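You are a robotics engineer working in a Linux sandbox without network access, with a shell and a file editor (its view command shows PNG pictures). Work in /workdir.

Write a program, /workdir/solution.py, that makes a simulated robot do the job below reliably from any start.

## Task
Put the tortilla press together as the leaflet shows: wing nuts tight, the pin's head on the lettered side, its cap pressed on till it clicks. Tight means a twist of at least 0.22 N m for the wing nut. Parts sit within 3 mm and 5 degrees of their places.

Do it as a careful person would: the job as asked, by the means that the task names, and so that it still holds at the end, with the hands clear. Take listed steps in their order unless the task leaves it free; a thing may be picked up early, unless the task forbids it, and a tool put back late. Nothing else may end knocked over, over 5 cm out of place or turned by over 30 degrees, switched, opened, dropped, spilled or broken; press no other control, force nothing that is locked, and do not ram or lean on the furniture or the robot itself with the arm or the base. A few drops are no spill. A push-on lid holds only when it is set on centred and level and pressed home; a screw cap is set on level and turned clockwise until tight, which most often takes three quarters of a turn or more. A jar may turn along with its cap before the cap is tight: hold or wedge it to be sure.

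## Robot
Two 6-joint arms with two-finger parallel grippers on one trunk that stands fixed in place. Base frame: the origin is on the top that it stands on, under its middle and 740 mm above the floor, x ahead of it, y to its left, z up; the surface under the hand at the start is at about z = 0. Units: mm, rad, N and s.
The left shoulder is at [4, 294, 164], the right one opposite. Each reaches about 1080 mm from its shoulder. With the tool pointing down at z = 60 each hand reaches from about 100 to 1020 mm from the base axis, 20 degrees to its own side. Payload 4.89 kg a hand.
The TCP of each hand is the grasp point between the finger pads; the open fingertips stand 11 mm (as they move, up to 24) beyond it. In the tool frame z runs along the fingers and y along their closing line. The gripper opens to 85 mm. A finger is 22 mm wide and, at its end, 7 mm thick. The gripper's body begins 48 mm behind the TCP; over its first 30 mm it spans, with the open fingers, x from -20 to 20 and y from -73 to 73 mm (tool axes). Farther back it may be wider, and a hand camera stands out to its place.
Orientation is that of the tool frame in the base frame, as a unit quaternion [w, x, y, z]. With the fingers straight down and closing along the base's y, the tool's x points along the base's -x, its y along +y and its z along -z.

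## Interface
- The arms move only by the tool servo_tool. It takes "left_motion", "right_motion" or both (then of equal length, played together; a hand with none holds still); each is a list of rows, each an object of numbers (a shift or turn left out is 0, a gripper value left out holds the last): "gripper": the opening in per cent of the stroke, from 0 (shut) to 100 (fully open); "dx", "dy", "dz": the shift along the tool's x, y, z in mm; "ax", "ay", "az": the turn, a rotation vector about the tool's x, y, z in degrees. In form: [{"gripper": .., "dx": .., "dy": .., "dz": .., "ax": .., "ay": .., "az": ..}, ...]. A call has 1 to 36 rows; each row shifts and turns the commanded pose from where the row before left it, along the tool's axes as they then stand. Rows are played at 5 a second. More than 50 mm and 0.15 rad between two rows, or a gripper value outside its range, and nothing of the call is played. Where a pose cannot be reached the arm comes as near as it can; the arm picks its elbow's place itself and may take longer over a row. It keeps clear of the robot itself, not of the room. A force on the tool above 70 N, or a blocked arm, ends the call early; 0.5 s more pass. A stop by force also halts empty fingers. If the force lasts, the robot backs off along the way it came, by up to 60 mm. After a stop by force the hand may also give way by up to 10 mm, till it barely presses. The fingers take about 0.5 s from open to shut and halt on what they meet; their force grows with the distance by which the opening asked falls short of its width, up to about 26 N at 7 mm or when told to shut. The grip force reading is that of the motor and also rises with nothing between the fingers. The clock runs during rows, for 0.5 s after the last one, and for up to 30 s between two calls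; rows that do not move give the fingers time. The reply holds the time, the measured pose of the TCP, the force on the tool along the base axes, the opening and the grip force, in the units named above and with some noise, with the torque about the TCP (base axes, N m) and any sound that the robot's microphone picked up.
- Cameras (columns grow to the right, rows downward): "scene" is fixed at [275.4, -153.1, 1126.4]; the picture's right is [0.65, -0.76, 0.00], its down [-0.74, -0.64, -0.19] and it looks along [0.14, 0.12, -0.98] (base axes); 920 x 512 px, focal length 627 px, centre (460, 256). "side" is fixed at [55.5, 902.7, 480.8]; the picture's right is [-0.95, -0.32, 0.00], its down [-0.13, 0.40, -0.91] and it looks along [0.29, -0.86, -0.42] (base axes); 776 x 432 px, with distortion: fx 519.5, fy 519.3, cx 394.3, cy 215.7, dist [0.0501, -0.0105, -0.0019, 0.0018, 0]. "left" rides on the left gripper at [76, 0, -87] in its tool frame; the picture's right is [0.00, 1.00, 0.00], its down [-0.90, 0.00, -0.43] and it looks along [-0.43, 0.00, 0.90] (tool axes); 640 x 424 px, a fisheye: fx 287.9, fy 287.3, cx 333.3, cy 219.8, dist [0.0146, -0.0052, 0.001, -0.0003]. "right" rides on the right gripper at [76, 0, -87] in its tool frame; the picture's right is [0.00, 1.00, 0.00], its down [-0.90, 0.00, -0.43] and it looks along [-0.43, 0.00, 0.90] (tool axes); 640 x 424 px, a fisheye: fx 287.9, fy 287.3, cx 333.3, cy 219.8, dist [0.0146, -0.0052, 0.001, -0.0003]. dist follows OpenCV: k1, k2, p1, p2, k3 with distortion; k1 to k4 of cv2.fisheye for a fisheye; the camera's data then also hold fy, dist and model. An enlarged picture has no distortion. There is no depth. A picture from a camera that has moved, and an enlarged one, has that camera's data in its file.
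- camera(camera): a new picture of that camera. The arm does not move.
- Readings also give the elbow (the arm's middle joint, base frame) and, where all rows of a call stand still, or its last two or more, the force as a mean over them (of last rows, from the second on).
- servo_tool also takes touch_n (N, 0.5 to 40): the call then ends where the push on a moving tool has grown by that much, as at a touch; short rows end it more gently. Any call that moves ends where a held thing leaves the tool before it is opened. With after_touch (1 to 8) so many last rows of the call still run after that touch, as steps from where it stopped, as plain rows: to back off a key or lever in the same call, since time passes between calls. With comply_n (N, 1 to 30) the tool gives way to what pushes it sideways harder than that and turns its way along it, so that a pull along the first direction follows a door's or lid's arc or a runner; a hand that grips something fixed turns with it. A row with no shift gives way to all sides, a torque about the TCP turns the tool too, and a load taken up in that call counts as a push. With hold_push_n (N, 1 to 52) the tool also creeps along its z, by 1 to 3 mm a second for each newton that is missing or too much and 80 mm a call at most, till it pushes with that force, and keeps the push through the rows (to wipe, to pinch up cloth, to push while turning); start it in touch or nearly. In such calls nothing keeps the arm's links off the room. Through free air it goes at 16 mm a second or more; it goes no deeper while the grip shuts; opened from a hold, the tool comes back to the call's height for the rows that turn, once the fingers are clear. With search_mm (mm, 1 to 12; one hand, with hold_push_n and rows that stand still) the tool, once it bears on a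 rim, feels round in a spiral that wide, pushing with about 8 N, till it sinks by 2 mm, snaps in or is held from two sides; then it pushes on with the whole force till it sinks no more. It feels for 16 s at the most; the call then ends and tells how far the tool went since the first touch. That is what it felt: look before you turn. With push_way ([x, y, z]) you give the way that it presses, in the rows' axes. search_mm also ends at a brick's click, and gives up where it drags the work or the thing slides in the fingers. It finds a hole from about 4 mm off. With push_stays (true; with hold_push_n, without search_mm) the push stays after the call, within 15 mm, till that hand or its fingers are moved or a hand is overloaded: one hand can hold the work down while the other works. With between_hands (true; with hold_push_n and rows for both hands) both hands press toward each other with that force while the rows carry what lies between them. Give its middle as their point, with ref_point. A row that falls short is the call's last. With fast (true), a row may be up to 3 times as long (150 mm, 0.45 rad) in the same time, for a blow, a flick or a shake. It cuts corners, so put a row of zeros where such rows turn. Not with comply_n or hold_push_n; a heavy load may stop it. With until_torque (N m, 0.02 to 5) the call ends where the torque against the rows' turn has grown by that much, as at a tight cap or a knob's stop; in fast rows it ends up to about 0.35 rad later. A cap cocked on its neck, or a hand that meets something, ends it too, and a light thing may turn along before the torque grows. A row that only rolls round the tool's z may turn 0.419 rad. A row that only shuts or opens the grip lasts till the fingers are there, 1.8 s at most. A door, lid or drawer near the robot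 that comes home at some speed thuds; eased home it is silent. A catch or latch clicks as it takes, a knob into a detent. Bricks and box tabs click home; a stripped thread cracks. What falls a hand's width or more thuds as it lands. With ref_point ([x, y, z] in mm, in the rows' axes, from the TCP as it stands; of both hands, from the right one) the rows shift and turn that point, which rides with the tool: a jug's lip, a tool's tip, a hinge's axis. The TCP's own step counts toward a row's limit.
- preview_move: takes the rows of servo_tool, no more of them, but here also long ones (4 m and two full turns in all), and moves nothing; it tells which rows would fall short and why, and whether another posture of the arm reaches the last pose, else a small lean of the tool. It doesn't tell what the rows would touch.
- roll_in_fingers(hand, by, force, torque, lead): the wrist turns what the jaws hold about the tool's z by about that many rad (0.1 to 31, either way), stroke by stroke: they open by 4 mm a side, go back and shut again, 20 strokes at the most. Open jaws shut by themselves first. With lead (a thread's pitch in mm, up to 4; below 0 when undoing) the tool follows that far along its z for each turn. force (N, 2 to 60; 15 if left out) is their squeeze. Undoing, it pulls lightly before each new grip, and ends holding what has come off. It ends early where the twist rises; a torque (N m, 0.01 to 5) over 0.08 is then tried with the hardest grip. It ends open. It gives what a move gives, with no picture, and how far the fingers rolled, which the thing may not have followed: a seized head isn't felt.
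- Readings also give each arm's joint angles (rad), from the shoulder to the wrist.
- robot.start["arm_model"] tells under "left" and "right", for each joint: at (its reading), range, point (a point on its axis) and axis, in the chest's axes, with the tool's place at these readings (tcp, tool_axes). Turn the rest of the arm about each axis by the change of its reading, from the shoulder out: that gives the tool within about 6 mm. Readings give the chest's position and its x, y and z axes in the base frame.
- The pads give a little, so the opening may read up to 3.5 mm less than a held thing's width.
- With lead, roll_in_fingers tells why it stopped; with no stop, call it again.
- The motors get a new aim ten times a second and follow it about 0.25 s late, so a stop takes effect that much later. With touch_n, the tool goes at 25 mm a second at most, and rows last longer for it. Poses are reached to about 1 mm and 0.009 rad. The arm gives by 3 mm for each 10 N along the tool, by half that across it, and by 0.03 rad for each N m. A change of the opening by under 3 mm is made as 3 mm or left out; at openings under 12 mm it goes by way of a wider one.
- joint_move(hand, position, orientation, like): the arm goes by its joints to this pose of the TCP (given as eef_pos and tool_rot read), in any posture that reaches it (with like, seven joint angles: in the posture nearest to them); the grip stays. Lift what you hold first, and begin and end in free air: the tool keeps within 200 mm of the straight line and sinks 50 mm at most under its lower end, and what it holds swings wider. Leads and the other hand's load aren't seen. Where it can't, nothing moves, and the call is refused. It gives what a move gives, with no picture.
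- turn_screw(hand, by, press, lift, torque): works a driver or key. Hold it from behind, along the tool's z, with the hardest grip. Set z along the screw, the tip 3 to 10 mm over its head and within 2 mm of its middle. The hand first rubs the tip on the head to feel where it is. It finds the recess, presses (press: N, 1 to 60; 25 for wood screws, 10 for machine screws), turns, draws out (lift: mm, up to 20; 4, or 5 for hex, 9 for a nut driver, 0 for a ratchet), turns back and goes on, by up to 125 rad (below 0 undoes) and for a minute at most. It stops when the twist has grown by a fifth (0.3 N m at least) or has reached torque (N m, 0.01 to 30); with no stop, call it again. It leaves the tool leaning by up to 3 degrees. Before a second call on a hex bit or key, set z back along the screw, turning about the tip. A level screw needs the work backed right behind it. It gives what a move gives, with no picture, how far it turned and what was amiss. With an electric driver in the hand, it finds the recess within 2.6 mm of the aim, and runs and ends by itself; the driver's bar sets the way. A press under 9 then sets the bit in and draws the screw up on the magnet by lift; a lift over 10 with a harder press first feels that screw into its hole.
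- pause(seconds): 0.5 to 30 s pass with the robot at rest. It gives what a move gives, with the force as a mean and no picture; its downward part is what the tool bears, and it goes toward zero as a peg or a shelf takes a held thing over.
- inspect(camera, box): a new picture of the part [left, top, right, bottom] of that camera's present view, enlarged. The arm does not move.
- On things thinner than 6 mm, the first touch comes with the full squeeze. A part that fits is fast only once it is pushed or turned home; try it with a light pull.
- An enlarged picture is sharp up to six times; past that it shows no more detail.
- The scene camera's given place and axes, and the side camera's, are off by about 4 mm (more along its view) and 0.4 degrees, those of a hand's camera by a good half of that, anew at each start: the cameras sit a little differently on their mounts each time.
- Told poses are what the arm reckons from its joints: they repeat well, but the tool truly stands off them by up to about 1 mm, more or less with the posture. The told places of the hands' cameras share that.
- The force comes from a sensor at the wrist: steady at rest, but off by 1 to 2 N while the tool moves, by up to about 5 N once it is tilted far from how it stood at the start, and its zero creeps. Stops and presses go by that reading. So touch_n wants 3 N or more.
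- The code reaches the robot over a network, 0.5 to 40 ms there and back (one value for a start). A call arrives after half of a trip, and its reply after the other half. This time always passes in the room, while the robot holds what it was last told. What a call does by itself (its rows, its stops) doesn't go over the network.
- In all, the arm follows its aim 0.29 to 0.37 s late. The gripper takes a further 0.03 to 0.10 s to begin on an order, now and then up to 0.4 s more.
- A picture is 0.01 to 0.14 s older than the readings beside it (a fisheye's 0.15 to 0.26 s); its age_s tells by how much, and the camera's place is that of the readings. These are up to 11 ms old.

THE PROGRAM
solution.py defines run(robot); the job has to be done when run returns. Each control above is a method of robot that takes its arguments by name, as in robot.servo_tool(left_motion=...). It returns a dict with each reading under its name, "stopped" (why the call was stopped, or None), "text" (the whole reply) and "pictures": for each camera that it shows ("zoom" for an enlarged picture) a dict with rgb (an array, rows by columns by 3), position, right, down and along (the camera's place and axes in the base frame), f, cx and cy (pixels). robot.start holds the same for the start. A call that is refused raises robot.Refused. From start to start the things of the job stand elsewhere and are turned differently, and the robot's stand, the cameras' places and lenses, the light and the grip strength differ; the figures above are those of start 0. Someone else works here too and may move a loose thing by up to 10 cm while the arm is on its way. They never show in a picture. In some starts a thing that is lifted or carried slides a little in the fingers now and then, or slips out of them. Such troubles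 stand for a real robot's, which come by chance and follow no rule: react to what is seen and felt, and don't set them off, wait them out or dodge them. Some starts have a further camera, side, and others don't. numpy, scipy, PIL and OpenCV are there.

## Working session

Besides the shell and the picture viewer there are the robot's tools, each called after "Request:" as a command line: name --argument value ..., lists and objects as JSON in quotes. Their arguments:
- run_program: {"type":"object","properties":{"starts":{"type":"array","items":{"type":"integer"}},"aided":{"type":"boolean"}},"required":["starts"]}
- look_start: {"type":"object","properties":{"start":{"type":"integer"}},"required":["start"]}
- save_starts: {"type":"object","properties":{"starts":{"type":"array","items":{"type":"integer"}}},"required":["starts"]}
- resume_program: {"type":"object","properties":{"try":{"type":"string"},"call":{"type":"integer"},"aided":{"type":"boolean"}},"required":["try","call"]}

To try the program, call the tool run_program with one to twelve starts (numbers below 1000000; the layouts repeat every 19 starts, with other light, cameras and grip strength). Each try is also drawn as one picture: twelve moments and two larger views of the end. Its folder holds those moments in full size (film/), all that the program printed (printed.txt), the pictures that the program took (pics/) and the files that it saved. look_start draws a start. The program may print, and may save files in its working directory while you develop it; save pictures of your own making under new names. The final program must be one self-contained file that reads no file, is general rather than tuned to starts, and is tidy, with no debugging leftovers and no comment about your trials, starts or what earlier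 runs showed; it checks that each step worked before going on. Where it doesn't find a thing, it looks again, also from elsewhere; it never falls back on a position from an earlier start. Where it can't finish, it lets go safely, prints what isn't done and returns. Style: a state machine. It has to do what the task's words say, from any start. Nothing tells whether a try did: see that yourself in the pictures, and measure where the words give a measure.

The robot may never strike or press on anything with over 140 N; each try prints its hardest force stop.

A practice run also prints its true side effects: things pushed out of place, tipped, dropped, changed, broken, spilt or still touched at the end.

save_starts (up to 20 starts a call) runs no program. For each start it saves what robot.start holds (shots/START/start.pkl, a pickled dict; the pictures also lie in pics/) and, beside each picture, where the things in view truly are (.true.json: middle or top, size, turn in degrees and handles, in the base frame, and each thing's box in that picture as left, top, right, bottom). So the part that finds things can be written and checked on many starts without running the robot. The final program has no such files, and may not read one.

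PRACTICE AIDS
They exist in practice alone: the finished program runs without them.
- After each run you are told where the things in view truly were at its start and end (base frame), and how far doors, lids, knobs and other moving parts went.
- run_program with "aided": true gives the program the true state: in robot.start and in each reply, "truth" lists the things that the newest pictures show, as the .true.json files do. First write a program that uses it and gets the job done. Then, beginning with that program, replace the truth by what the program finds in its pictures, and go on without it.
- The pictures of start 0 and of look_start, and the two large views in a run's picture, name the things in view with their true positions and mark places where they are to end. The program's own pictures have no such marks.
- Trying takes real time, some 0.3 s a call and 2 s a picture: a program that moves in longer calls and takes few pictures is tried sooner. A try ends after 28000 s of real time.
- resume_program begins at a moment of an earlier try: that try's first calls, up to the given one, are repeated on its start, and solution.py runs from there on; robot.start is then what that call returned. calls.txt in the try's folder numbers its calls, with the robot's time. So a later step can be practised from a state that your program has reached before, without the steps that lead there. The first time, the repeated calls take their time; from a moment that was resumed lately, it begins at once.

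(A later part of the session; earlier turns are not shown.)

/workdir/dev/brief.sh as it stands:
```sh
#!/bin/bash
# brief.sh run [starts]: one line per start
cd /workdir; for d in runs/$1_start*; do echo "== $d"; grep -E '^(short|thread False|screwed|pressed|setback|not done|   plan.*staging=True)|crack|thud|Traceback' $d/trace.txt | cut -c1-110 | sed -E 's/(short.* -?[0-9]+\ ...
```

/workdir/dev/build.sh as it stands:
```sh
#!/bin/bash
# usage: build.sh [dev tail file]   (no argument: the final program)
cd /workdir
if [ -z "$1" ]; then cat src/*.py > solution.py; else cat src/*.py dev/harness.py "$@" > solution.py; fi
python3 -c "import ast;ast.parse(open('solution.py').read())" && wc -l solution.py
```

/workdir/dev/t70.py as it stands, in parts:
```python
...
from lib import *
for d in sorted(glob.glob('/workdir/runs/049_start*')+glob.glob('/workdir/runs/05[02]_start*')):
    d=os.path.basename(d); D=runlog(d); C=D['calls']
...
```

Request:
run_program --starts '[82,85,86,87,88,89,90,91,92,94,103,112]'

```text
start 82: the program ran to its end; ended at 1073 s after 518 calls; force stops 0; side effects: none; picture: runs/054_start82/film.png
truly, at the start (base frame, mm): press base middle [345.0, -5.0, 56.0], turned -85.0 degrees; top plate middle [377.0, 337.0, 38.0], turned -90.0 degrees; press lever middle [228.0, 338.0, 22.0], turned -90.0 degrees; lever pin middle [342.0, -362.0, 21.0], turned -91.0 degrees; bearing block middle [261.0, -216.0, 22.0], turned 17.0 degrees; washer middle [352.0, -237.0, 19.0], turned -1.0 degrees; bearing block middle [465.0, -393.0, 18.0], turned 55.0 degrees; washer middle [351.0, -297.0, 19.0], turned -1.0 degrees; pin cap middle [416.0, -292.0, 19.0], turned 167.0 degrees; wing nut middle [200.0, -168.0, 10.0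], turned -47.0 degrees; wing nut middle [356.0, -423.0, 10.0], turned -72.0 degrees; press leaflet middle [570.0, 10.0, 133.0], turned -91.0 degrees; fittings board middle [331.0, -297.0, 11.0], turned -91.0 degrees
truly, at the end (base frame, mm): press base middle [343.0, -5.0, 56.0], turned -86.0 degrees; top plate middle [344.0, -15.0, 52.0], turned -85.0 degrees; press lever middle [343.0, 4.0, 92.0], turned -86.0 degrees; lever pin middle [332.0, 122.0, 91.0], turned -86.0 degrees; bearing block middle [297.0, -130.0, 36.0], turned -85.0 degrees; washer middle [409.0, -135.0, 49.0], turned 72.0 degrees; bearing block middle [407.0, -122.0, 36.0], turned -85.0 degrees; washer middle [298.0, -143.0, 49.0], turned 94.0 degrees; pin cap middle [375.0, 126.0, 91.0], turned -86.0 degrees; wing nut middle [409.0, -134.0, 60.0], turned 1.0 degrees; wing nut middle [298.0, -143.0, 60.0], turned -79.0 degrees
end t 1072.7 calls 518

start 85: the program ran to its end; ended at 1402 s after 688 calls; force stops 0; side effects: none; picture: runs/054_start85/film.png
truly, at the start (base frame, mm): press base middle [319.0, -56.0, 56.0], turned -85.0 degrees; top plate middle [389.0, 317.0, 38.0], turned 58.0 degrees; press lever middle [172.0, 258.0, 19.0], turned -114.0 degrees; lever pin middle [339.0, -405.0, 21.0], turned -90.0 degrees; bearing block middle [422.0, -463.0, 19.0], turned 84.0 degrees; washer middle [348.0, -280.0, 19.0], turned 0.0 degrees; bearing block middle [482.0, -380.0, 12.0], turned 66.0 degrees; washer middle [348.0, -340.0, 19.0], turned 0.0 degrees; pin cap middle [254.0, -321.0, 19.0], turned -105.0 degrees; wing nut middle [347.0, -477.0, 6.0], turned 133.0 degrees; wing nut middle [405.0, -354.0, 20.0], turned -2.0 degrees; press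 leaflet middle [573.0, -50.0, 133.0], turned -90.0 degrees; fittings board middle [328.0, -340.0, 11.0], turned -90.0 degrees
truly, at the end (base frame, mm): press base middle [318.0, -56.0, 56.0], turned -85.0 degrees; top plate middle [320.0, -66.0, 52.0], turned -85.0 degrees; press lever middle [317.0, -48.0, 92.0], turned -86.0 degrees; lever pin middle [306.0, 71.0, 91.0], turned -85.0 degrees; bearing block middle [273.0, -182.0, 36.0], turned -85.0 degrees; washer middle [385.0, -185.0, 49.0], turned 50.0 degrees; bearing block middle [385.0, -172.0, 36.0], turned -85.0 degrees; washer middle [274.0, -195.0, 49.0], turned 118.0 degrees; pin cap middle [349.0, 75.0, 91.0], turned 95.0 degrees; wing nut middle [274.0, -195.0, 60.0], turned 174.0 degrees; wing nut middle [386.0, -185.0, 60.0], turned -15.0 degrees; fittings board middle [328.0, -340.0, 11.0], turned -90.0 degrees
setback: the block slipped out of the fingers
setback: the block slipped out of the fingers
end t 1401.6 calls 688

start 86: the program ran to its end; ended at 1168 s after 569 calls; force stops 0; side effects: none; picture: runs/054_start86/film.png
truly, at the start (base frame, mm): press base middle [364.0, 64.0, 56.0], turned -89.0 degrees; top plate middle [428.0, 432.0, 38.0], turned 98.0 degrees; press lever middle [271.0, 382.0, 22.0], turned -90.0 degrees; lever pin middle [389.0, -305.0, 21.0], turned -90.0 degrees; bearing block middle [526.0, -288.0, 12.0], turned -78.0 degrees; washer middle [398.0, -180.0, 19.0], turned 0.0 degrees; bearing block middle [392.0, -384.0, 12.0], turned 171.0 degrees; washer middle [398.0, -240.0, 19.0], turned 0.0 degrees; pin cap middle [238.0, -118.0, 9.0], turned -36.0 degrees; wing nut middle [462.0, -365.0, 10.0], turned 150.0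 degrees; wing nut middle [365.0, -166.0, 20.0], turned 101.0 degrees; press leaflet middle [619.0, 59.0, 133.0], turned -90.0 degrees; fittings board middle [378.0, -240.0, 11.0], turned -90.0 degrees; plate board middle [381.0, 382.0, 5.0], turned -90.0 degrees
truly, at the end (base frame, mm): press base middle [364.0, 63.0, 56.0], turned -89.0 degrees; top plate middle [365.0, 53.0, 52.0], turned -89.0 degrees; press lever middle [363.0, 72.0, 92.0], turned -89.0 degrees; lever pin middle [360.0, 191.0, 91.0], turned -89.0 degrees; bearing block middle [422.0, -58.0, 36.0], turned -89.0 degrees; washer middle [422.0, -71.0, 49.0], turned 68.0 degrees; bearing block middle [310.0, -60.0, 36.0], turned -89.0 degrees; washer middle [310.0, -72.0, 49.0], turned 68.0 degrees; pin cap middle [403.0, 191.0, 91.0], turned 91.0 degrees; wing nut middle [310.0, -72.0, 60.0], turned 103.0 degrees; wing nut middle [422.0, -70.0, 60.0], turned 22.0 degrees; plate board middle [381.0, 382.0, 5.0], turned -90.0 degrees
setback: the block is no longer where it was seen
end t 1168.3 calls 569

start 87: the program ran to its end; ended at 1130 s after 573 calls; force stops 0; side effects: none; picture: runs/054_start87/film.png
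truly, at the start (base frame, mm): press base middle [378.0, 42.0, 56.0], turned -92.0 degrees; top plate middle [432.0, 379.0, 38.0], turned -90.0 degrees; press lever middle [283.0, 378.0, 22.0], turned -90.0 degrees; lever pin middle [390.0, -305.0, 21.0], turned -90.0 degrees; bearing block middle [468.0, -182.0, 22.0], turned -90.0 degrees; washer middle [398.0, -180.0, 19.0], turned 0.0 degrees; bearing block middle [424.0, -373.0, 18.0], turned 113.0 degrees; washer middle [398.0, -240.0, 19.0], turned 0.0 degrees; pin cap middle [283.0, -393.0, 9.0], turned 58.0 degrees; wing nut middle [264.0, -343.0, 20.0], turned 155.0 degrees; wing nut middle [190.0, -132.0, 10.0], turned 166.0 degrees; press leaflet middle [629.0, 54.0, 133.0], turned -90.0 degrees; fittings board middle [378.0, -240.0, 11.0], turned -90.0 degrees; plate board middle [392.0, 379.0, 5.0], turned -90.0 degrees
truly, at the end (base frame, mm): press base middle [377.0, 41.0, 56.0], turned -92.0 degrees; top plate middle [377.0, 32.0, 52.0], turned -93.0 degrees; press lever middle [378.0, 50.0, 92.0], turned -93.0 degrees; lever pin middle [381.0, 169.0, 91.0], turned -92.0 degrees; bearing block middle [428.0, -82.0, 36.0], turned -93.0 degrees; washer middle [428.0, -95.0, 49.0], turned 62.0 degrees; bearing block middle [316.0, -77.0, 36.0], turned -92.0 degrees; washer middle [316.0, -91.0, 49.0], turned 87.0 degrees; pin cap middle [424.0, 167.0, 91.0], turned -92.0 degrees; wing nut middle [427.0, -95.0, 60.0], turned 128.0 degrees; wing nut middle [315.0, -90.0, 60.0], turned 108.0 degrees; plate board middle [392.0, 379.0, 5.0], turned -90.0 degrees
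setback: the nut has slid too far in the fingers
end t 1129.9 calls 573

start 88: the program ran to its end; ended at 1143 s after 575 calls; force stops 0; side effects: none; picture: runs/054_start88/film.png
truly, at the start (base frame, mm): press base middle [313.0, 5.0, 56.0], turned -94.0 degrees; top plate middle [367.0, 340.0, 38.0], turned -89.0 degrees; press lever middle [221.0, 425.0, 22.0], turned -79.0 degrees; lever pin middle [340.0, -355.0, 21.0], turned -90.0 degrees; bearing block middle [500.0, -368.0, 12.0], turned -50.0 degrees; washer middle [348.0, -230.0, 19.0], turned 0.0 degrees; bearing block middle [437.0, -378.0, 22.0], turned -101.0 degrees; washer middle [348.0, -290.0, 19.0], turned 0.0 degrees; pin cap middle [422.0, -324.0, 19.0], turned 160.0 degrees; wing nut middle [218.0, -291.0, 20.0], turned -68.0 degrees; wing nut middle [377.0, -416.0, 10.0], turned -128.0 degrees; press leaflet middle [567.0, 17.0, 133.0], turned -89.0 degrees; fittings board middle [328.0, -290.0, 11.0], turned -90.0 degrees
truly, at the end (base frame, mm): press base middle [312.0, 4.0, 56.0], turned -94.0 degrees; top plate middle [313.0, -6.0, 52.0], turned -94.0 degrees; press lever middle [313.0, 13.0, 92.0], turned -94.0 degrees; lever pin middle [320.0, 132.0, 91.0], turned -94.0 degrees; bearing block middle [361.0, -121.0, 36.0], turned -95.0 degrees; washer middle [359.0, -134.0, 49.0], turned 63.0 degrees; bearing block middle [249.0, -113.0, 36.0], turned -94.0 degrees; washer middle [248.0, -126.0, 49.0], turned 86.0 degrees; pin cap middle [363.0, 129.0, 91.0], turned 86.0 degrees; wing nut middle [359.0, -134.0, 60.0], turned -49.0 degrees; wing nut middle [247.0, -126.0, 60.0], turned -85.0 degrees
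end t 1142.5 calls 575

start 89: the program ran to its end; ended at 994 s after 493 calls; force stops 0; side effects: none; picture: runs/054_start89/film.png
truly, at the start (base frame, mm): press base middle [370.0, 52.0, 56.0], turned -94.0 degrees; top plate middle [428.0, 388.0, 38.0], turned -91.0 degrees; press lever middle [278.0, 390.0, 22.0], turned -91.0 degrees; lever pin middle [377.0, -306.0, 21.0], turned -88.0 degrees; bearing block middle [512.0, -309.0, 17.0], turned -169.0 degrees; washer middle [382.0, -180.0, 19.0], turned 2.0 degrees; bearing block middle [332.0, -379.0, 17.0], turned 74.0 degrees; washer middle [384.0, -240.0, 19.0], turned 2.0 degrees; pin cap middle [277.0, -245.0, 19.0], turned -21.0 degrees; wing nut middle [455.0, -369.0, 10.0], turned -69.0 degrees; wing nut middle [463.0, -169.0, 20.0], turned -104.0 degrees; press leaflet middle [618.0, 59.0, 133.0], turned -91.0 degrees; fittings board middle [364.0, -241.0, 11.0], turned -88.0 degrees
truly, at the end (base frame, mm): press base middle [370.0, 52.0, 56.0], turned -94.0 degrees; top plate middle [370.0, 42.0, 52.0], turned -94.0 degrees; press lever middle [370.0, 61.0, 92.0], turned -94.0 degrees; lever pin middle [376.0, 179.0, 91.0], turned -94.0 degrees; bearing block middle [307.0, -65.0, 36.0], turned -94.0 degrees; washer middle [417.0, -86.0, 49.0], turned 53.0 degrees; bearing block middle [417.0, -73.0, 36.0], turned -94.0 degrees; washer middle [306.0, -79.0, 49.0], turned 64.0 degrees; pin cap middle [419.0, 176.0, 91.0], turned 86.0 degrees; wing nut middle [305.0, -79.0, 60.0], turned -29.0 degrees; wing nut middle [417.0, -86.0, 60.0], turned -174.0 degrees; plate board middle [388.0, 388.0, 5.0], turned -91.0 degrees
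end t 994.0 calls 493

start 90: the program ran to its end; ended at 1009 s after 502 calls; force stops 0; side effects: none; picture: runs/054_start90/film.png
truly, at the start (base frame, mm): press base middle [382.0, 62.0, 56.0], turned -85.0 degrees; top plate middle [423.0, 394.0, 38.0], turned -91.0 degrees; press lever middle [219.0, 284.0, 18.0], turned -100.0 degrees; lever pin middle [389.0, -305.0, 21.0], turned -90.0 degrees; bearing block middle [551.0, -287.0, 12.0], turned -33.0 degrees; washer middle [398.0, -180.0, 19.0], turned 0.0 degrees; bearing block middle [283.0, -363.0, 19.0], turned 45.0 degrees; washer middle [398.0, -240.0, 19.0], turned 0.0 degrees; pin cap middle [206.0, -113.0, 9.0], turned -72.0 degrees; wing nut middle [216.0, -17.0, 10.0], turned 95.0 degrees; wing nut middle [346.0, -165.0, 20.0], turned -45.0 degrees; press leaflet middle [614.0, 65.0, 133.0], turned -91.0 degrees; fittings board middle [378.0, -240.0, 11.0], turned -90.0 degrees; plate board middle [383.0, 394.0, 5.0], turned -91.0 degrees
truly, at the end (base frame, mm): press base middle [382.0, 61.0, 56.0], turned -85.0 degrees; top plate middle [384.0, 51.0, 52.0], turned -85.0 degrees; press lever middle [382.0, 70.0, 92.0], turned -85.0 degrees; lever pin middle [369.0, 188.0, 91.0], turned -85.0 degrees; bearing block middle [448.0, -55.0, 36.0], turned -85.0 degrees; washer middle [449.0, -68.0, 49.0], turned 94.0 degrees; bearing block middle [337.0, -65.0, 36.0], turned -85.0 degrees; washer middle [337.0, -78.0, 49.0], turned 95.0 degrees; pin cap middle [412.0, 192.0, 91.0], turned -85.0 degrees; wing nut middle [338.0, -78.0, 60.0], turned -9.0 degrees; wing nut middle [449.0, -68.0, 60.0], turned -23.0 degrees; plate board middle [383.0, 394.0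, 5.0], turned -91.0 degrees
end t 1009.4 calls 502

start 91: the program ran to its end; ended at 1189 s after 587 calls; force stops 0; side effects: none; picture: runs/054_start91/film.png
truly, at the start (base frame, mm): press base middle [343.0, -4.0, 56.0], turned -89.0 degrees; top plate middle [379.0, 353.0, 38.0], turned -89.0 degrees; press lever middle [209.0, 417.0, 22.0], turned -81.0 degrees; lever pin middle [336.0, -359.0, 21.0], turned -87.0 degrees; bearing block middle [201.0, -25.0, 12.0], turned 94.0 degrees; washer middle [338.0, -233.0, 19.0], turned 3.0 degrees; bearing block middle [186.0, -283.0, 18.0], turned 136.0 degrees; washer middle [341.0, -293.0, 19.0], turned 3.0 degrees; pin cap middle [181.0, -99.0, 9.0], turned -30.0 degrees; wing nut middle [213.0, -372.0, 20.0], turned -25.0 degrees; wing nut middle [368.0, -417.0, 11.0], turned -88.0 degrees; press leaflet middle [581.0, 31.0, 133.0], turned -89.0 degrees; fittings board middle [321.0, -294.0, 11.0], turned -87.0 degrees; plate board middle [339.0, 352.0, 5.0], turned -89.0 degrees
truly, at the end (base frame, mm): press base middle [344.0, -4.0, 56.0], turned -89.0 degrees; top plate middle [344.0, -14.0, 52.0], turned -89.0 degrees; press lever middle [345.0, 5.0, 92.0], turned -89.0 degrees; lever pin middle [340.0, 124.0, 91.0], turned -89.0 degrees; bearing block middle [291.0, -127.0, 36.0], turned -89.0 degrees; washer middle [403.0, -138.0, 49.0], turned 61.0 degrees; bearing block middle [403.0, -124.0, 36.0], turned -89.0 degrees; washer middle [291.0, -139.0, 49.0], turned 64.0 degrees; pin cap middle [383.0, 125.0, 91.0], turned 91.0 degrees; wing nut middle [402.0, -137.0, 60.0], turned 156.0 degrees; wing nut middle [290.0, -139.0, 60.0], turned -33.0 degrees
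setback: a close look does not show the block
end t 1189.4 calls 587

start 92: the program ran to its end; ended at 1132 s after 561 calls; force stops 0; side effects: none; picture: runs/054_start92/film.png
truly, at the start (base frame, mm): press base middle [378.0, 50.0, 56.0], turned -90.0 degrees; top plate middle [428.0, 376.0, 38.0], turned -90.0 degrees; press lever middle [229.0, 218.0, 12.0], turned -89.0 degrees; lever pin middle [390.0, -305.0, 21.0], turned -90.0 degrees; bearing block middle [528.0, -304.0, 12.0], turned 100.0 degrees; washer middle [398.0, -180.0, 19.0], turned 0.0 degrees; bearing block middle [221.0, -278.0, 12.0], turned 59.0 degrees; washer middle [398.0, -240.0, 19.0], turned 0.0 degrees; pin cap middle [253.0, -120.0, 13.0], turned 130.0 degrees; wing nut middle [310.0, -404.0, 10.0], turned 51.0 degrees; wing nut middle [224.0, -53.0, 10.0], turned -77.0 degrees; press leaflet middle [623.0, 50.0, 133.0], turned -90.0 degrees; fittings board middle [378.0, -240.0, 11.0], turned -90.0 degrees; plate board middle [388.0, 375.0, 5.0], turned -90.0 degrees
truly, at the end (base frame, mm): press base middle [377.0, 49.0, 56.0], turned -90.0 degrees; top plate middle [377.0, 39.0, 52.0], turned -90.0 degrees; press lever middle [377.0, 58.0, 92.0], turned -91.0 degrees; lever pin middle [376.0, 177.0, 91.0], turned -90.0 degrees; bearing block middle [321.0, -72.0, 36.0], turned -91.0 degrees; washer middle [432.0, -85.0, 49.0], turned 71.0 degrees; bearing block middle [432.0, -73.0, 36.0], turned -90.0 degrees; washer middle [321.0, -85.0, 49.0], turned 88.0 degrees; pin cap middle [419.0, 176.0, 91.0], turned 90.0 degrees; wing nut middle [320.0, -85.0, 60.0], turned 13.0 degrees; wing nut middle [432.0, -86.0, 60.0], turned 178.0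 degrees; plate board middle [388.0, 375.0, 5.0], turned -90.0 degrees
end t 1132.1 calls 561

start 94: the program ran to its end; ended at 1022 s after 514 calls; force stops 0; side effects: none; picture: runs/054_start94/film.png
truly, at the start (base frame, mm): press base middle [395.0, 61.0, 56.0], turned -88.0 degrees; top plate middle [429.0, 413.0, 38.0], turned -6.0 degrees; press lever middle [214.0, 162.0, 12.0], turned -92.0 degrees; lever pin middle [390.0, -305.0, 21.0], turned -90.0 degrees; bearing block middle [230.0, -216.0, 12.0], turned 91.0 degrees; washer middle [398.0, -180.0, 19.0], turned 0.0 degrees; bearing block middle [496.0, -256.0, 22.0], turned 14.0 degrees; washer middle [398.0, -240.0, 19.0], turned 0.0 degrees; pin cap middle [460.0, -383.0, 9.0], turned 177.0 degrees; wing nut middle [244.0, -88.0, 10.0], turned 83.0 degrees; wing nut middle [210.0, -152.0, 10.0], turned 103.0 degrees; press leaflet middle [627.0, 56.0, 133.0], turned -92.0 degrees; fittings board middle [378.0, -240.0, 11.0], turned -90.0 degrees; plate board middle [398.0, 387.0, 5.0], turned -91.0 degrees
truly, at the end (base frame, mm): press base middle [394.0, 60.0, 56.0], turned -89.0 degrees; top plate middle [395.0, 50.0, 52.0], turned -89.0 degrees; press lever middle [395.0, 69.0, 92.0], turned -90.0 degrees; lever pin middle [390.0, 188.0, 91.0], turned -89.0 degrees; bearing block middle [341.0, -62.0, 36.0], turned -88.0 degrees; washer middle [454.0, -72.0, 49.0], turned 70.0 degrees; bearing block middle [453.0, -60.0, 36.0], turned -88.0 degrees; washer middle [341.0, -74.0, 49.0], turned -37.0 degrees; pin cap middle [433.0, 189.0, 91.0], turned -89.0 degrees; wing nut middle [453.0, -72.0, 60.0], turned -5.0 degrees; wing nut middle [341.0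, -75.0, 60.0], turned 98.0 degrees; plate board middle [398.0, 387.0, 5.0], turned -91.0 degrees
end t 1021.7 calls 514

start 103: the program ran to its end; ended at 1202 s after 604 calls; force stops 0; side effects: none; picture: runs/054_start103/film.png
truly, at the start (base frame, mm): press base middle [346.0, -47.0, 56.0], turned -89.0 degrees; top plate middle [358.0, 309.0, 38.0], turned -95.0 degrees; press lever middle [201.0, 105.0, 20.0], turned -91.0 degrees; lever pin middle [340.0, -405.0, 21.0], turned -90.0 degrees; bearing block middle [391.0, -461.0, 19.0], turned 107.0 degrees; washer middle [348.0, -280.0, 19.0], turned 0.0 degrees; bearing block middle [445.0, -349.0, 22.0], turned -54.0 degrees; washer middle [348.0, -340.0, 19.0], turned 0.0 degrees; pin cap middle [169.0, -184.0, 9.0], turned -71.0 degrees; wing nut middle [145.0, -230.0, 10.0], turned 1.0 degrees; wing nut middle [237.0, -317.0, 20.0], turned -48.0 degrees; press leaflet middle [573.0, -50.0, 133.0], turned -90.0 degrees; fittings board middle [328.0, -340.0, 11.0], turned -90.0 degrees
truly, at the end (base frame, mm): press base middle [345.0, -48.0, 56.0], turned -90.0 degrees; top plate middle [344.0, -57.0, 52.0], turned -89.0 degrees; press lever middle [346.0, -39.0, 92.0], turned -90.0 degrees; lever pin middle [343.0, 80.0, 91.0], turned -90.0 degrees; bearing block middle [290.0, -170.0, 36.0], turned -90.0 degrees; washer middle [402.0, -182.0, 49.0], turned 90.0 degrees; bearing block middle [402.0, -168.0, 36.0], turned -89.0 degrees; washer middle [290.0, -183.0, 49.0], turned 112.0 degrees; pin cap middle [386.0, 80.0, 91.0], turned 90.0 degrees; wing nut middle [290.0, -182.0, 60.0], turned -63.0 degrees; wing nut middle [402.0, -182.0, 60.0], turned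 -6.0 degrees; fittings board middle [328.0, -340.0, 11.0], turned -90.0 degrees
setback: the fingers did not close on the nut
setback: the nut slipped out of the fingers
end t 1202.1 calls 604

start 112: the program ran to its end; ended at 1057 s after 518 calls; force stops 0; side effects: none; picture: runs/054_start112/film.png
truly, at the start (base frame, mm): press base middle [396.0, 52.0, 56.0], turned -88.0 degrees; top plate middle [418.0, 380.0, 38.0], turned -89.0 degrees; press lever middle [268.0, 378.0, 22.0], turned -89.0 degrees; lever pin middle [390.0, -305.0, 21.0], turned -90.0 degrees; bearing block middle [472.0, -160.0, 22.0], turned -19.0 degrees; washer middle [398.0, -180.0, 19.0], turned 0.0 degrees; bearing block middle [485.0, -349.0, 22.0], turned -9.0 degrees; washer middle [398.0, -240.0, 19.0], turned 0.0 degrees; pin cap middle [528.0, -266.0, 9.0], turned -163.0 degrees; wing nut middle [552.0, -209.0, 10.0], turned 136.0 degrees; wing nut middle [342.0, -381.0, 10.0], turned -105.0 degrees; press leaflet middle [618.0, 58.0, 133.0], turned -89.0 degrees; fittings board middle [378.0, -240.0, 11.0], turned -90.0 degrees
truly, at the end (base frame, mm): press base middle [395.0, 52.0, 56.0], turned -88.0 degrees; top plate middle [395.0, 42.0, 52.0], turned -88.0 degrees; press lever middle [395.0, 61.0, 92.0], turned -89.0 degrees; lever pin middle [390.0, 180.0, 91.0], turned -88.0 degrees; bearing block middle [343.0, -71.0, 36.0], turned -88.0 degrees; washer middle [456.0, -80.0, 49.0], turned 69.0 degrees; bearing block middle [455.0, -67.0, 36.0], turned -88.0 degrees; washer middle [344.0, -84.0, 49.0], turned 69.0 degrees; pin cap middle [433.0, 181.0, 91.0], turned -88.0 degrees; wing nut middle [343.0, -84.0, 60.0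], turned 99.0 degrees; wing nut middle [455.0, -81.0, 60.0], turned -37.0 degrees; plate board middle [378.0, 379.0, 5.0], turned -89.0 degrees
end t 1056.8 calls 518
```

```bash
cd /workdir && dev/brief.sh 054 | sed -E 's/P(left|right) [^|]*\|//g' | cut -c1-260; cd dev; sed -i "s#glob.glob('/workdir/runs/049_start\*')+glob.glob('/workdir/runs/05\[02\]_start\*')#glob.glob('/workdir/runs/054_start*')#" t70.py; python3 t70.py | awk '{print $1,$9,$11,"thin",$15,"fz",$19}' | paste -sd'|'; grep -c snap ../runs/054_*/trace.txt | paste -sd' ' | sed 's#../runs/054_##g; s#/trace.txt##g'
```

```text
== runs/054_start103
-0.1|-0.3|0.5|2.7|3.1|6.4|screwed True torque 0.37|setback: the fingers did not close nut| [357] row 9 (right hand): the held thing left the tool; the comma ['heard: thud']|setback: the nut slipped out of the fingers|5.0|screwed True torque 0.57|-0.4|1.1|0.3|p
== runs/054_start112
-0.1|0.2|-0.4|1.7|3.8|6.2|screwed True torque 0.49|6.4|screwed True torque 0.45|-0.5|0.2|0.6|pressed True 0.1
== runs/054_start82
-0.2|-1.0|-0.6|9.7|after search 2.8|2.7|4.8|screwed True torque 0.33|5.3|screwed True torque 0.38|-0.3|0.5|0.0|pressed True -0.2
== runs/054_start85
0.3|-1.2|setback: the block slipped out of the fingers|setback: the block slipped out of the fingers|-0.2|3.5|8.6|after search 2.9|5.7|screwed True torque 0.38|5.9|screwed True torque 0.37|-1.7|-0.4|-0.3|6.0|after search -2.2|pressed True -1.4
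== runs/054_start86
0.2|setback: the block is no longer where it was seen|-0.2|0.0|3.3|9.1|after search 2.5|5.4|screwed True torque 0.39|5.7|screwed True torque 0.36|-0.5|0.2|-0.1|pressed True -0.9
== runs/054_start87
0.6|2.0|0.9|3.2|2.1|setback: the nut has slid too far in the fingers|4.6|screwed True torque 0.79|5.9|screwed True torque 0.36|-0.7|-0.2|-0.6|pressed True -1.5
== runs/054_start88
0.2|-0.3|-0.3|4.2|3.3|6.1|screwed True torque 0.43|4.9|screwed True torque 0.36|-0.5|-0.0|0.5|pressed True -0.3
== runs/054_start89
0.8|0.1|-0.0|2.5|3.1|6.5|screwed True torque 0.32|5.5|screwed True torque 0.69|-0.0|-0.0|-0.2|pressed True -1.5
== runs/054_start90
0.1|-0.1|0.2|3.5|2.9|5.3|screwed True torque 0.55|5.0|screwed True torque 0.35|-1.2|-0.0|0.5|pressed True 0.3
== runs/054_start91
0.7|0.1|setback: a close look does not show the block|0.1|3.1|4.8|7.6|screwed True torque 0.34|9.3|after search 6.1|screwed True torque 0.36|-0.6|-0.8|-0.1|pressed True -0.8
== runs/054_start92
-0.1|-0.2|-0.5|2.4|1.7|5.2|screwed True torque 0.32|5.7|screwed True torque 0.34|-0.5|-0.3|-0.5|pressed True -0.7
== runs/054_start94
4.6|-0.4|0.2|2.2|3.6|5.3|screwed True torque 0.36|5.8|screwed True torque 0.36|-0.1|0.1|-0.1|pressed True -1.2
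start103 3.7 5.7 thin 0 fz 2|start103 3.4 5.9 thin 0 fz 2|start112 3.5 5.8 thin 0 fz 1|start112 3.6 5.7 thin 0 fz 1|start82 4.1 5.7 thin 0 fz 1|start82 4.8 5.7 thin 0 fz 1|start85 3.6 5.7 thin 0 fz 2|start85 3.5 5.7 thin 0 fz 1|start86 3.9 5.7 thin 0 fz 0|start86 4.1 5.7 thin 0 fz 1|start87 3.9 5.8 thin 0 fz 1|start87 4.3 5.7 thin 0 fz 1|start88 4.2 5.9 thin 0 fz 2|start88 4.5 5.7 thin 0 fz 1|start89 3.7 5.7 thin 0 fz 2|start89 3.7 5.8 thin 0 fz 1|start90 4.7 5.8 thin 0 fz 2|start90 4.3 5.8 thin 0 fz 2|start91 2.9 5.8 thin 0 fz 2|start91 3.5 5.8 thin 0 fz 1|start92 5.1 5.7 thin 0 fz 1|start92 3.5 5.7 thin 0 fz 1|start94 4.2 5.7 thin 0 fz 1|start94 5.1 5.7 thin 0 fz 3
start103:1 start112:1 start82:1 start85:1 start86:1 start87:1 start88:1 start89:1 start90:1 start91:1 start92:1 start94:1
```

```bash
cd /workdir && cp -r src src_ctx12c && dev/build.sh && cp solution.py final_055.py && awk 'length>120' solution.py | wc -l; grep -n "HARNESS\|pickle\|truth" solution.py; diff final_051.py solution.py; md5sum solution.py
```

```text
2580 solution.py
0
2091,2092c2091,2093
< HUB_GRIP_HEIGHT = 29.5
< PITCH = 1.0
---
> HUB_GRIP_HEIGHT = 27.5
> # In mm: the thread's pitch, and how far above its seat a nut stands after its first half turn.
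> PITCH, THREAD_RUN = 1.0, 5.6
2130c2131
<     height, left, snug = nut.pose[2, 3] - seat[2], 0.0, False
---
>     height, left, snug = THREAD_RUN, 0.0, False
2143c2144
<             return abs(height) < 2.5
---
>             return height < 2.5
2383c2384
<         if examine(arm, thing) < SURE[thing.kind]:
---
>         if all(examine(arm, thing) < SURE[thing.kind] for _ in range(2)):
ebdd719ba519936e89791281c88caa1f  solution.py
```

Request:
run_program --starts '[95,96,97,98,99,100,102,104,107,110]'

```text
start 95: the program ran to its end; ended at 1279 s after 621 calls; force stops 0; side effects: none; picture: runs/055_start95/film.png
truly, at the start (base frame, mm): press base middle [386.0, 58.0, 56.0], turned -91.0 degrees; top plate middle [398.0, 358.0, 38.0], turned -93.0 degrees; press lever middle [248.0, 334.0, 22.0], turned -89.0 degrees; lever pin middle [379.0, -308.0, 21.0], turned -86.0 degrees; bearing block middle [246.0, -227.0, 22.0], turned 107.0 degrees; washer middle [380.0, -182.0, 19.0], turned 4.0 degrees; bearing block middle [479.0, -267.0, 22.0], turned 74.0 degrees; washer middle [384.0, -242.0, 19.0], turned 4.0 degrees; pin cap middle [374.0, -402.0, 9.0], turned -112.0 degrees; wing nut middle [279.0, -132.0, 10.0], turned -170.0 degrees; wing nut middle [192.0, -144.0, 10.0], turned 58.0 degrees; press leaflet middle [628.0, 52.0, 133.0], turned -89.0 degrees; fittings board middle [364.0, -244.0, 11.0], turned -86.0 degrees
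truly, at the end (base frame, mm): press base middle [385.0, 57.0, 56.0], turned -91.0 degrees; top plate middle [385.0, 48.0, 52.0], turned -91.0 degrees; press lever middle [386.0, 67.0, 92.0], turned -92.0 degrees; lever pin middle [387.0, 185.0, 91.0], turned -91.0 degrees; bearing block middle [328.0, -62.0, 36.0], turned -91.0 degrees; washer middle [438.0, -77.0, 49.0], turned 76.0 degrees; bearing block middle [439.0, -64.0, 36.0], turned -91.0 degrees; washer middle [327.0, -75.0, 49.0], turned 91.0 degrees; pin cap middle [430.0, 184.0, 91.0], turned 89.0 degrees; wing nut middle [326.0, -75.0, 60.0], turned 121.0 degrees; wing nut middle [438.0, -78.0, 60.0], turned 9.0 degrees; plate board middle [387.0, 373.0, 5.0], turned -89.0 degrees
setback: the plate slipped out of the fingers
setback: the lever does not go in

start 96: the program ran to its end; ended at 1113 s after 548 calls; force stops 0; side effects: none; picture: runs/055_start96/film.png
truly, at the start (base frame, mm): press base middle [350.0, 34.0, 56.0], turned 175.0 degrees; top plate middle [431.0, 416.0, 38.0], turned -89.0 degrees; press lever middle [261.0, 358.0, 22.0], turned -78.0 degrees; lever pin middle [389.0, -305.0, 21.0], turned -90.0 degrees; bearing block middle [299.0, -243.0, 22.0], turned -25.0 degrees; washer middle [398.0, -180.0, 19.0], turned 0.0 degrees; bearing block middle [212.0, -200.0, 12.0], turned 147.0 degrees; washer middle [398.0, -240.0, 19.0], turned 0.0 degrees; pin cap middle [427.0, -112.0, 10.0], turned -177.0 degrees; wing nut middle [532.0, -235.0, 10.0], turned 102.0 degrees; wing nut middle [446.0, -343.0, 20.0], turned -179.0 degrees; press leaflet middle [631.0, 93.0, 133.0], turned -90.0 degrees; fittings board middle [378.0, -240.0,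 11.0], turned -90.0 degrees
truly, at the end (base frame, mm): press base middle [349.0, 32.0, 56.0], turned 175.0 degrees; top plate middle [340.0, 32.0, 52.0], turned 175.0 degrees; press lever middle [358.0, 31.0, 92.0], turned 175.0 degrees; lever pin middle [477.0, 22.0, 91.0], turned 175.0 degrees; bearing block middle [233.0, 97.0, 36.0], turned 175.0 degrees; washer middle [210.0, -12.0, 49.0], turned -40.0 degrees; bearing block middle [224.0, -14.0, 36.0], turned 175.0 degrees; washer middle [221.0, 99.0, 49.0], turned 34.0 degrees; pin cap middle [473.0, -20.0, 91.0], turned -5.0 degrees; wing nut middle [211.0, -13.0, 60.0], turned -159.0 degrees; wing nut middle [220.0, 99.0, 60.0], turned -132.0 degrees; plate board middle [391.0, 415.0, 5.0], turned -89.0 degrees
setback: no way to take the block

start 97: the program ran to its end; ended at 2294 s after 1052 calls; force stops 1, the hardest at 70 N; side effects: none; picture: runs/055_start97/film.png
truly, at the start (base frame, mm): press base middle [371.0, 70.0, 56.0], turned -95.0 degrees; top plate middle [429.0, 396.0, 38.0], turned -89.0 degrees; press lever middle [215.0, 462.0, 19.0], turned -114.0 degrees; lever pin middle [383.0, -309.0, 21.0], turned -86.0 degrees; bearing block middle [431.0, -132.0, 22.0], turned 91.0 degrees; washer middle [382.0, -184.0, 19.0], turned 4.0 degrees; bearing block middle [541.0, -325.0, 12.0], turned -45.0 degrees; washer middle [387.0, -244.0, 19.0], turned 4.0 degrees; pin cap middle [531.0, -263.0, 9.0], turned 71.0 degrees; wing nut middle [236.0, -69.0, 10.0], turned 102.0 degrees; wing nut middle [240.0, -357.0, 11.0], turned 6.0 degrees; press leaflet middle [631.0, 74.0, 133.0], turned -89.0 degrees; fittings board middle [367.0, -245.0, 11.0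], turned -86.0 degrees; plate board middle [389.0, 395.0, 5.0], turned -89.0 degrees
truly, at the end (base frame, mm): press base middle [411.0, 75.0, 56.0], turned -112.0 degrees; top plate middle [408.0, 66.0, 52.0], turned -111.0 degrees; press lever middle [415.0, 79.0, 92.0], turned -112.0 degrees; lever pin middle [407.0, 215.0, 89.0], turned -114.0 degrees; bearing block middle [419.0, -59.0, 36.0], turned -111.0 degrees; washer middle [414.0, -70.0, 49.0], turned 57.0 degrees; bearing block middle [315.0, -17.0, 36.0], turned -112.0 degrees; washer middle [310.0, -28.0, 49.0], turned 71.0 degrees; pin cap middle [531.0, -263.0, 9.0], turned 71.0 degrees; wing nut middle [310.0, -29.0, 60.0], turned 97.0 degrees; wing nut middle [414.0, -70.0, 60.0], turned 80.0 degrees; plate board middle [389.0, 395.0, 5.0], turned -89.0 degrees
setback: a close look does not show the block
setback: the base is not where it was seen
setback: the base is not where it was seen
setback: the base is not where it was seen
setback: the base is not where it was seen
setback: the lever pin does not go in
setback: the pin has slid too far in the fingers
setback: the pin has slid too far in the fingers
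setback: the pin has slid too far in the fingers
setback: the pin has slid too far in the fingers
setback: the pin slipped out of the fingers
setback: the left arm was stopped: stopped in row 3 (left hand): the held thing left the tool; the commanded pose is now the measured one
setback: the pin was not found
not done: the lever pin
not done: the pin cap

start 98: the program ran to its end; ended at 1343 s after 662 calls; force stops 0; side effects: none; picture: runs/055_start98/film.png
truly, at the start (base frame, mm): press base middle [398.0, -29.0, 56.0], turned -90.0 degrees; top plate middle [418.0, 307.0, 38.0], turned -89.0 degrees; press lever middle [253.0, 381.0, 22.0], turned 81.0 degrees; lever pin middle [356.0, -408.0, 21.0], turned -88.0 degrees; bearing block middle [279.0, -500.0, 12.0], turned 110.0 degrees; washer middle [361.0, -283.0, 19.0], turned 2.0 degrees; bearing block middle [235.0, -182.0, 12.0], turned 9.0 degrees; washer middle [363.0, -343.0, 19.0], turned 2.0 degrees; pin cap middle [388.0, -495.0, 10.0], turned -153.0 degrees; wing nut middle [366.0, -504.0, 10.0], turned -16.0 degrees; wing nut middle [275.0, -375.0, 20.0], turned -103.0 degrees; press leaflet middle [618.0, -16.0, 133.0], turned -89.0 degrees; fittings board middle [343.0, -343.0, 11.0], turned -88.0 degrees; plate board middle [378.0, 306.0, 5.0], turned -89.0 degrees
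truly, at the end (base frame, mm): press base middle [397.0, -30.0, 56.0], turned -90.0 degrees; top plate middle [398.0, -39.0, 52.0], turned -90.0 degrees; press lever middle [398.0, -21.0, 92.0], turned -90.0 degrees; lever pin middle [396.0, 98.0, 91.0], turned -90.0 degrees; bearing block middle [341.0, -150.0, 36.0], turned -90.0 degrees; washer middle [452.0, -164.0, 49.0], turned 90.0 degrees; bearing block middle [452.0, -151.0, 36.0], turned -90.0 degrees; washer middle [339.0, -163.0, 49.0], turned 112.0 degrees; pin cap middle [439.0, 98.0, 91.0], turned 90.0 degrees; wing nut middle [452.0, -164.0, 60.0], turned -170.0 degrees; wing nut middle [340.0, -163.0, 60.0], turned -98.0 degrees; fittings board middle [343.0, -343.0, 11.0], turned -88.0 degrees
setback: the nut slipped out of the fingers
setback: the fingers met something on their way to the nut
setback: the wing nut on the lettered side does not go in

start 99: the program ran to its end; ended at 1368 s after 549 calls; force stops 0; side effects: none; picture: runs/055_start99/film.png
truly, at the start (base frame, mm): press base middle [321.0, 64.0, 56.0], turned -90.0 degrees; top plate middle [384.0, 380.0, 38.0], turned -91.0 degrees; press lever middle [234.0, 383.0, 22.0], turned -91.0 degrees; lever pin middle [339.0, -305.0, 21.0], turned -90.0 degrees; bearing block middle [132.0, -70.0, 12.0], turned 168.0 degrees; washer middle [348.0, -180.0, 19.0], turned 0.0 degrees; bearing block middle [204.0, -387.0, 12.0], turned -14.0 degrees; washer middle [348.0, -240.0, 19.0], turned 0.0 degrees; pin cap middle [460.0, -325.0, 9.0], turned -140.0 degrees; wing nut middle [426.0, -168.0, 20.0], turned -3.0 degrees; wing nut middle [306.0, -373.0, 10.0], turned 12.0 degrees; press leaflet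 middle [572.0, 50.0, 133.0], turned -91.0 degrees; fittings board middle [328.0, -240.0, 11.0], turned -90.0 degrees
truly, at the end (base frame, mm): press base middle [320.0, 63.0, 56.0], turned -90.0 degrees; top plate middle [321.0, 55.0, 52.0], turned -90.0 degrees; press lever middle [234.0, 383.0, 22.0], turned -91.0 degrees; lever pin middle [337.0, -306.0, 21.0], turned -90.0 degrees; bearing block middle [376.0, -57.0, 36.0], turned -91.0 degrees; washer middle [376.0, -71.0, 49.0], turned 66.0 degrees; bearing block middle [264.0, -56.0, 36.0], turned -90.0 degrees; washer middle [263.0, -71.0, 49.0], turned 59.0 degrees; pin cap middle [460.0, -325.0, 9.0], turned -140.0 degrees; wing nut middle [375.0, -71.0, 60.0], turned 13.0 degrees; wing nut middle [470.0, -158.0, 7.0], turned 138.0 degrees; plate board middle [343.0, 381.0, 5.0], turned -91.0 degrees
setback: the nut slipped out of the fingers
setback: a close look does not show the nut
setback: a close look does not show the nut
setback: a close look does not show the nut
setback: no way to take the nut
setback: no way to take the nut
setback: no way to take the nut
setback: no way to take the nut
setback: no way to take the nut
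setback: a close look does not show the nut
setback: neither hand has a sight of the nut
setback: no way to take the nut
not done: the wing nut on the lettered side
not done: the lever
not done: the lever pin
not done: the pin cap

start 100: the program ran to its end; ended at 1131 s after 557 calls; force stops 0; side effects: none; picture: runs/055_start100/film.png
truly, at the start (base frame, mm): press base middle [363.0, 63.0, 56.0], turned -90.0 degrees; top plate middle [427.0, 376.0, 38.0], turned -89.0 degrees; press lever middle [277.0, 374.0, 22.0], turned -89.0 degrees; lever pin middle [393.0, -314.0, 21.0], turned -86.0 degrees; bearing block middle [478.0, -368.0, 18.0], turned -45.0 degrees; washer middle [393.0, -189.0, 19.0], turned 4.0 degrees; bearing block middle [520.0, -246.0, 12.0], turned 72.0 degrees; washer middle [397.0, -249.0, 19.0], turned 4.0 degrees; pin cap middle [462.0, -169.0, 19.0], turned 106.0 degrees; wing nut middle [188.0, -71.0, 10.0], turned 106.0 degrees; wing nut middle [237.0, -166.0, 12.0], turned 16.0 degrees; press leaflet middle [626.0, 52.0, 133.0], turned -90.0 degrees; fittings board middle [377.0, -250.0, 11.0], turned -86.0 degrees; plate board middle [387.0, 375.0, 5.0], turned -89.0 degrees
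truly, at the end (base frame, mm): press base middle [363.0, 62.0, 56.0], turned -90.0 degrees; top plate middle [363.0, 53.0, 52.0], turned -90.0 degrees; press lever middle [363.0, 71.0, 92.0], turned -90.0 degrees; lever pin middle [360.0, 190.0, 91.0], turned -90.0 degrees; bearing block middle [308.0, -58.0, 36.0], turned -90.0 degrees; washer middle [420.0, -72.0, 49.0], turned 79.0 degrees; bearing block middle [420.0, -58.0, 36.0], turned -90.0 degrees; washer middle [308.0, -72.0, 49.0], turned 113.0 degrees; pin cap middle [403.0, 190.0, 91.0], turned 90.0 degrees; wing nut middle [420.0, -72.0, 60.0], turned 13.0 degrees; wing nut middle [308.0, -72.0, 60.0], turned 10.0 degrees; plate board middle [387.0, 375.0, 5.0], turned -89.0 degrees
setback: the plate slipped out of the fingers

start 102: the program ran to its end; ended at 1291 s after 635 calls; force stops 0; side effects: none; picture: runs/055_start102/film.png
truly, at the start (base frame, mm): press base middle [389.0, 63.0, 56.0], turned 89.0 degrees; top plate middle [444.0, 403.0, 38.0], turned 15.0 degrees; press lever middle [278.0, 375.0, 22.0], turned -90.0 degrees; lever pin middle [393.0, -312.0, 21.0], turned -90.0 degrees; bearing block middle [335.0, -107.0, 12.0], turned 7.0 degrees; washer middle [401.0, -187.0, 19.0], turned 0.0 degrees; bearing block middle [236.0, -138.0, 12.0], turned -131.0 degrees; washer middle [401.0, -247.0, 19.0], turned 0.0 degrees; pin cap middle [429.0, -354.0, 19.0], turned -137.0 degrees; wing nut middle [235.0, -243.0, 10.0], turned 7.0 degrees; wing nut middle [511.0, -299.0, 14.0], turned 2.0 degrees; press leaflet middle [623.0, 50.0, 133.0], turned -90.0 degrees; fittings board middle [381.0, -247.0, 11.0], turned -90.0 degrees; plate board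 middle [388.0, 375.0, 5.0], turned -90.0 degrees
truly, at the end (base frame, mm): press base middle [387.0, 62.0, 56.0], turned 89.0 degrees; top plate middle [387.0, 72.0, 52.0], turned 89.0 degrees; press lever middle [387.0, 54.0, 92.0], turned 89.0 degrees; lever pin middle [387.0, -66.0, 91.0], turned 89.0 degrees; bearing block middle [333.0, 184.0, 36.0], turned 89.0 degrees; washer middle [333.0, 197.0, 49.0], turned 67.0 degrees; bearing block middle [445.0, 182.0, 36.0], turned 89.0 degrees; washer middle [445.0, 195.0, 49.0], turned 37.0 degrees; pin cap middle [344.0, -65.0, 91.0], turned -91.0 degrees; wing nut middle [445.0, 195.0, 60.0], turned 144.0 degrees; wing nut middle [333.0, 197.0, 60.0], turned 42.0 degrees; plate board middle [388.0, 375.0, 5.0], turned -90.0 degrees
setback: the nut has slid too far in the fingers

start 104: the program ran to its end; ended at 1292 s after 617 calls; force stops 0; side effects: none; picture: runs/055_start104/film.png
truly, at the start (base frame, mm): press base middle [319.0, -56.0, 56.0], turned -85.0 degrees; top plate middle [389.0, 317.0, 38.0], turned 58.0 degrees; press lever middle [172.0, 258.0, 19.0], turned -114.0 degrees; lever pin middle [339.0, -405.0, 21.0], turned -90.0 degrees; bearing block middle [422.0, -463.0, 19.0], turned 84.0 degrees; washer middle [348.0, -280.0, 19.0], turned 0.0 degrees; bearing block middle [482.0, -380.0, 12.0], turned 66.0 degrees; washer middle [348.0, -340.0, 19.0], turned 0.0 degrees; pin cap middle [254.0, -321.0, 19.0], turned -105.0 degrees; wing nut middle [347.0, -477.0, 6.0], turned 133.0 degrees; wing nut middle [405.0, -354.0, 20.0], turned -2.0 degrees; press leaflet middle [573.0, -50.0, 133.0], turned -90.0 degrees; fittings board middle [328.0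, -340.0, 11.0], turned -90.0 degrees; plate board middle [338.0, 275.0, 5.0], turned -90.0 degrees
truly, at the end (base frame, mm): press base middle [319.0, -56.0, 56.0], turned -85.0 degrees; top plate middle [320.0, -66.0, 52.0], turned -85.0 degrees; press lever middle [172.0, 258.0, 19.0], turned -114.0 degrees; lever pin middle [338.0, -405.0, 21.0], turned -89.0 degrees; bearing block middle [274.0, -182.0, 36.0], turned -85.0 degrees; washer middle [386.0, -185.0, 49.0], turned 95.0 degrees; bearing block middle [385.0, -172.0, 36.0], turned -85.0 degrees; washer middle [275.0, -195.0, 49.0], turned 6.0 degrees; pin cap middle [254.0, -321.0, 19.0], turned -105.0 degrees; wing nut middle [495.0, -350.0, 6.0], turned -151.0 degrees; wing nut middle [386.0, -185.0, 60.0], turned -32.0 degrees; fittings board middle [328.0, -340.0, 11.0], turned -90.0 degrees
setback: the nut slipped out of the fingers
setback: the fingers did not close on the nut
setback: the nut slipped out of the fingers
setback: the nut slipped out of the fingers
setback: the fingers did not close on the nut
setback: the nut slipped out of the fingers
setback: no way to take the nut
setback: no way to take the nut
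setback: no way to take the nut
setback: no way to take the nut
setback: no way to take the nut
setback: no way to take the nut
not done: the wing nut on the lettered side
not done: the lever
not done: the lever pin
not done: the pin cap

start 107: the program ran to its end; ended at 1064 s after 547 calls; force stops 0; side effects: none; picture: runs/055_start107/film.png
truly, at the start (base frame, mm): press base middle [313.0, 5.0, 56.0], turned -94.0 degrees; top plate middle [367.0, 340.0, 38.0], turned -89.0 degrees; press lever middle [221.0, 425.0, 22.0], turned -79.0 degrees; lever pin middle [340.0, -355.0, 21.0], turned -90.0 degrees; bearing block middle [500.0, -368.0, 12.0], turned -50.0 degrees; washer middle [348.0, -230.0, 19.0], turned 0.0 degrees; bearing block middle [437.0, -378.0, 22.0], turned -101.0 degrees; washer middle [348.0, -290.0, 19.0], turned 0.0 degrees; pin cap middle [422.0, -324.0, 19.0], turned 160.0 degrees; wing nut middle [218.0, -291.0, 20.0], turned -68.0 degrees; wing nut middle [377.0, -416.0, 10.0], turned -128.0 degrees; press leaflet middle [567.0, 17.0, 133.0], turned -89.0 degrees; fittings board middle [328.0, -290.0, 11.0], turned -90.0 degrees
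truly, at the end (base frame, mm): press base middle [312.0, 4.0, 56.0], turned -94.0 degrees; top plate middle [312.0, -5.0, 52.0], turned -94.0 degrees; press lever middle [312.0, 13.0, 92.0], turned -94.0 degrees; lever pin middle [320.0, 132.0, 91.0], turned -94.0 degrees; bearing block middle [360.0, -121.0, 36.0], turned -94.0 degrees; washer middle [359.0, -134.0, 49.0], turned 85.0 degrees; bearing block middle [249.0, -113.0, 36.0], turned -94.0 degrees; washer middle [248.0, -126.0, 49.0], turned 86.0 degrees; pin cap middle [363.0, 129.0, 91.0], turned -94.0 degrees; wing nut middle [359.0, -133.0, 60.0], turned -31.0 degrees; wing nut middle [247.0, -126.0, 60.0], turned -79.0 degrees

start 110: the program ran to its end; ended at 1155 s after 562 calls; force stops 0; side effects: none; picture: runs/055_start110/film.png
truly, at the start (base frame, mm): press base middle [343.0, -4.0, 56.0], turned -89.0 degrees; top plate middle [379.0, 353.0, 38.0], turned -89.0 degrees; press lever middle [209.0, 417.0, 22.0], turned -81.0 degrees; lever pin middle [336.0, -359.0, 21.0], turned -87.0 degrees; bearing block middle [201.0, -25.0, 12.0], turned 94.0 degrees; washer middle [338.0, -233.0, 19.0], turned 3.0 degrees; bearing block middle [186.0, -283.0, 18.0], turned 136.0 degrees; washer middle [341.0, -293.0, 19.0], turned 3.0 degrees; pin cap middle [181.0, -99.0, 9.0], turned -30.0 degrees; wing nut middle [213.0, -372.0, 20.0], turned -25.0 degrees; wing nut middle [368.0, -417.0, 11.0], turned -88.0 degrees; press leaflet middle [581.0, 31.0, 133.0], turned -89.0 degrees; fittings board middle [321.0, -294.0, 11.0], turned -87.0 degrees
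truly, at the end (base frame, mm): press base middle [343.0, -6.0, 56.0], turned -89.0 degrees; top plate middle [343.0, -15.0, 52.0], turned -89.0 degrees; press lever middle [343.0, 3.0, 92.0], turned -90.0 degrees; lever pin middle [340.0, 122.0, 91.0], turned -89.0 degrees; bearing block middle [289.0, -128.0, 36.0], turned -89.0 degrees; washer middle [402.0, -139.0, 49.0], turned 76.0 degrees; bearing block middle [402.0, -125.0, 36.0], turned -89.0 degrees; washer middle [290.0, -141.0, 49.0], turned 93.0 degrees; pin cap middle [383.0, 123.0, 91.0], turned 91.0 degrees; wing nut middle [401.0, -139.0, 60.0], turned -108.0 degrees; wing nut middle [289.0, -141.0, 60.0], turned -40.0 degrees; plate board middle [339.0, 352.0, 5.0], turned -89.0 degrees
```

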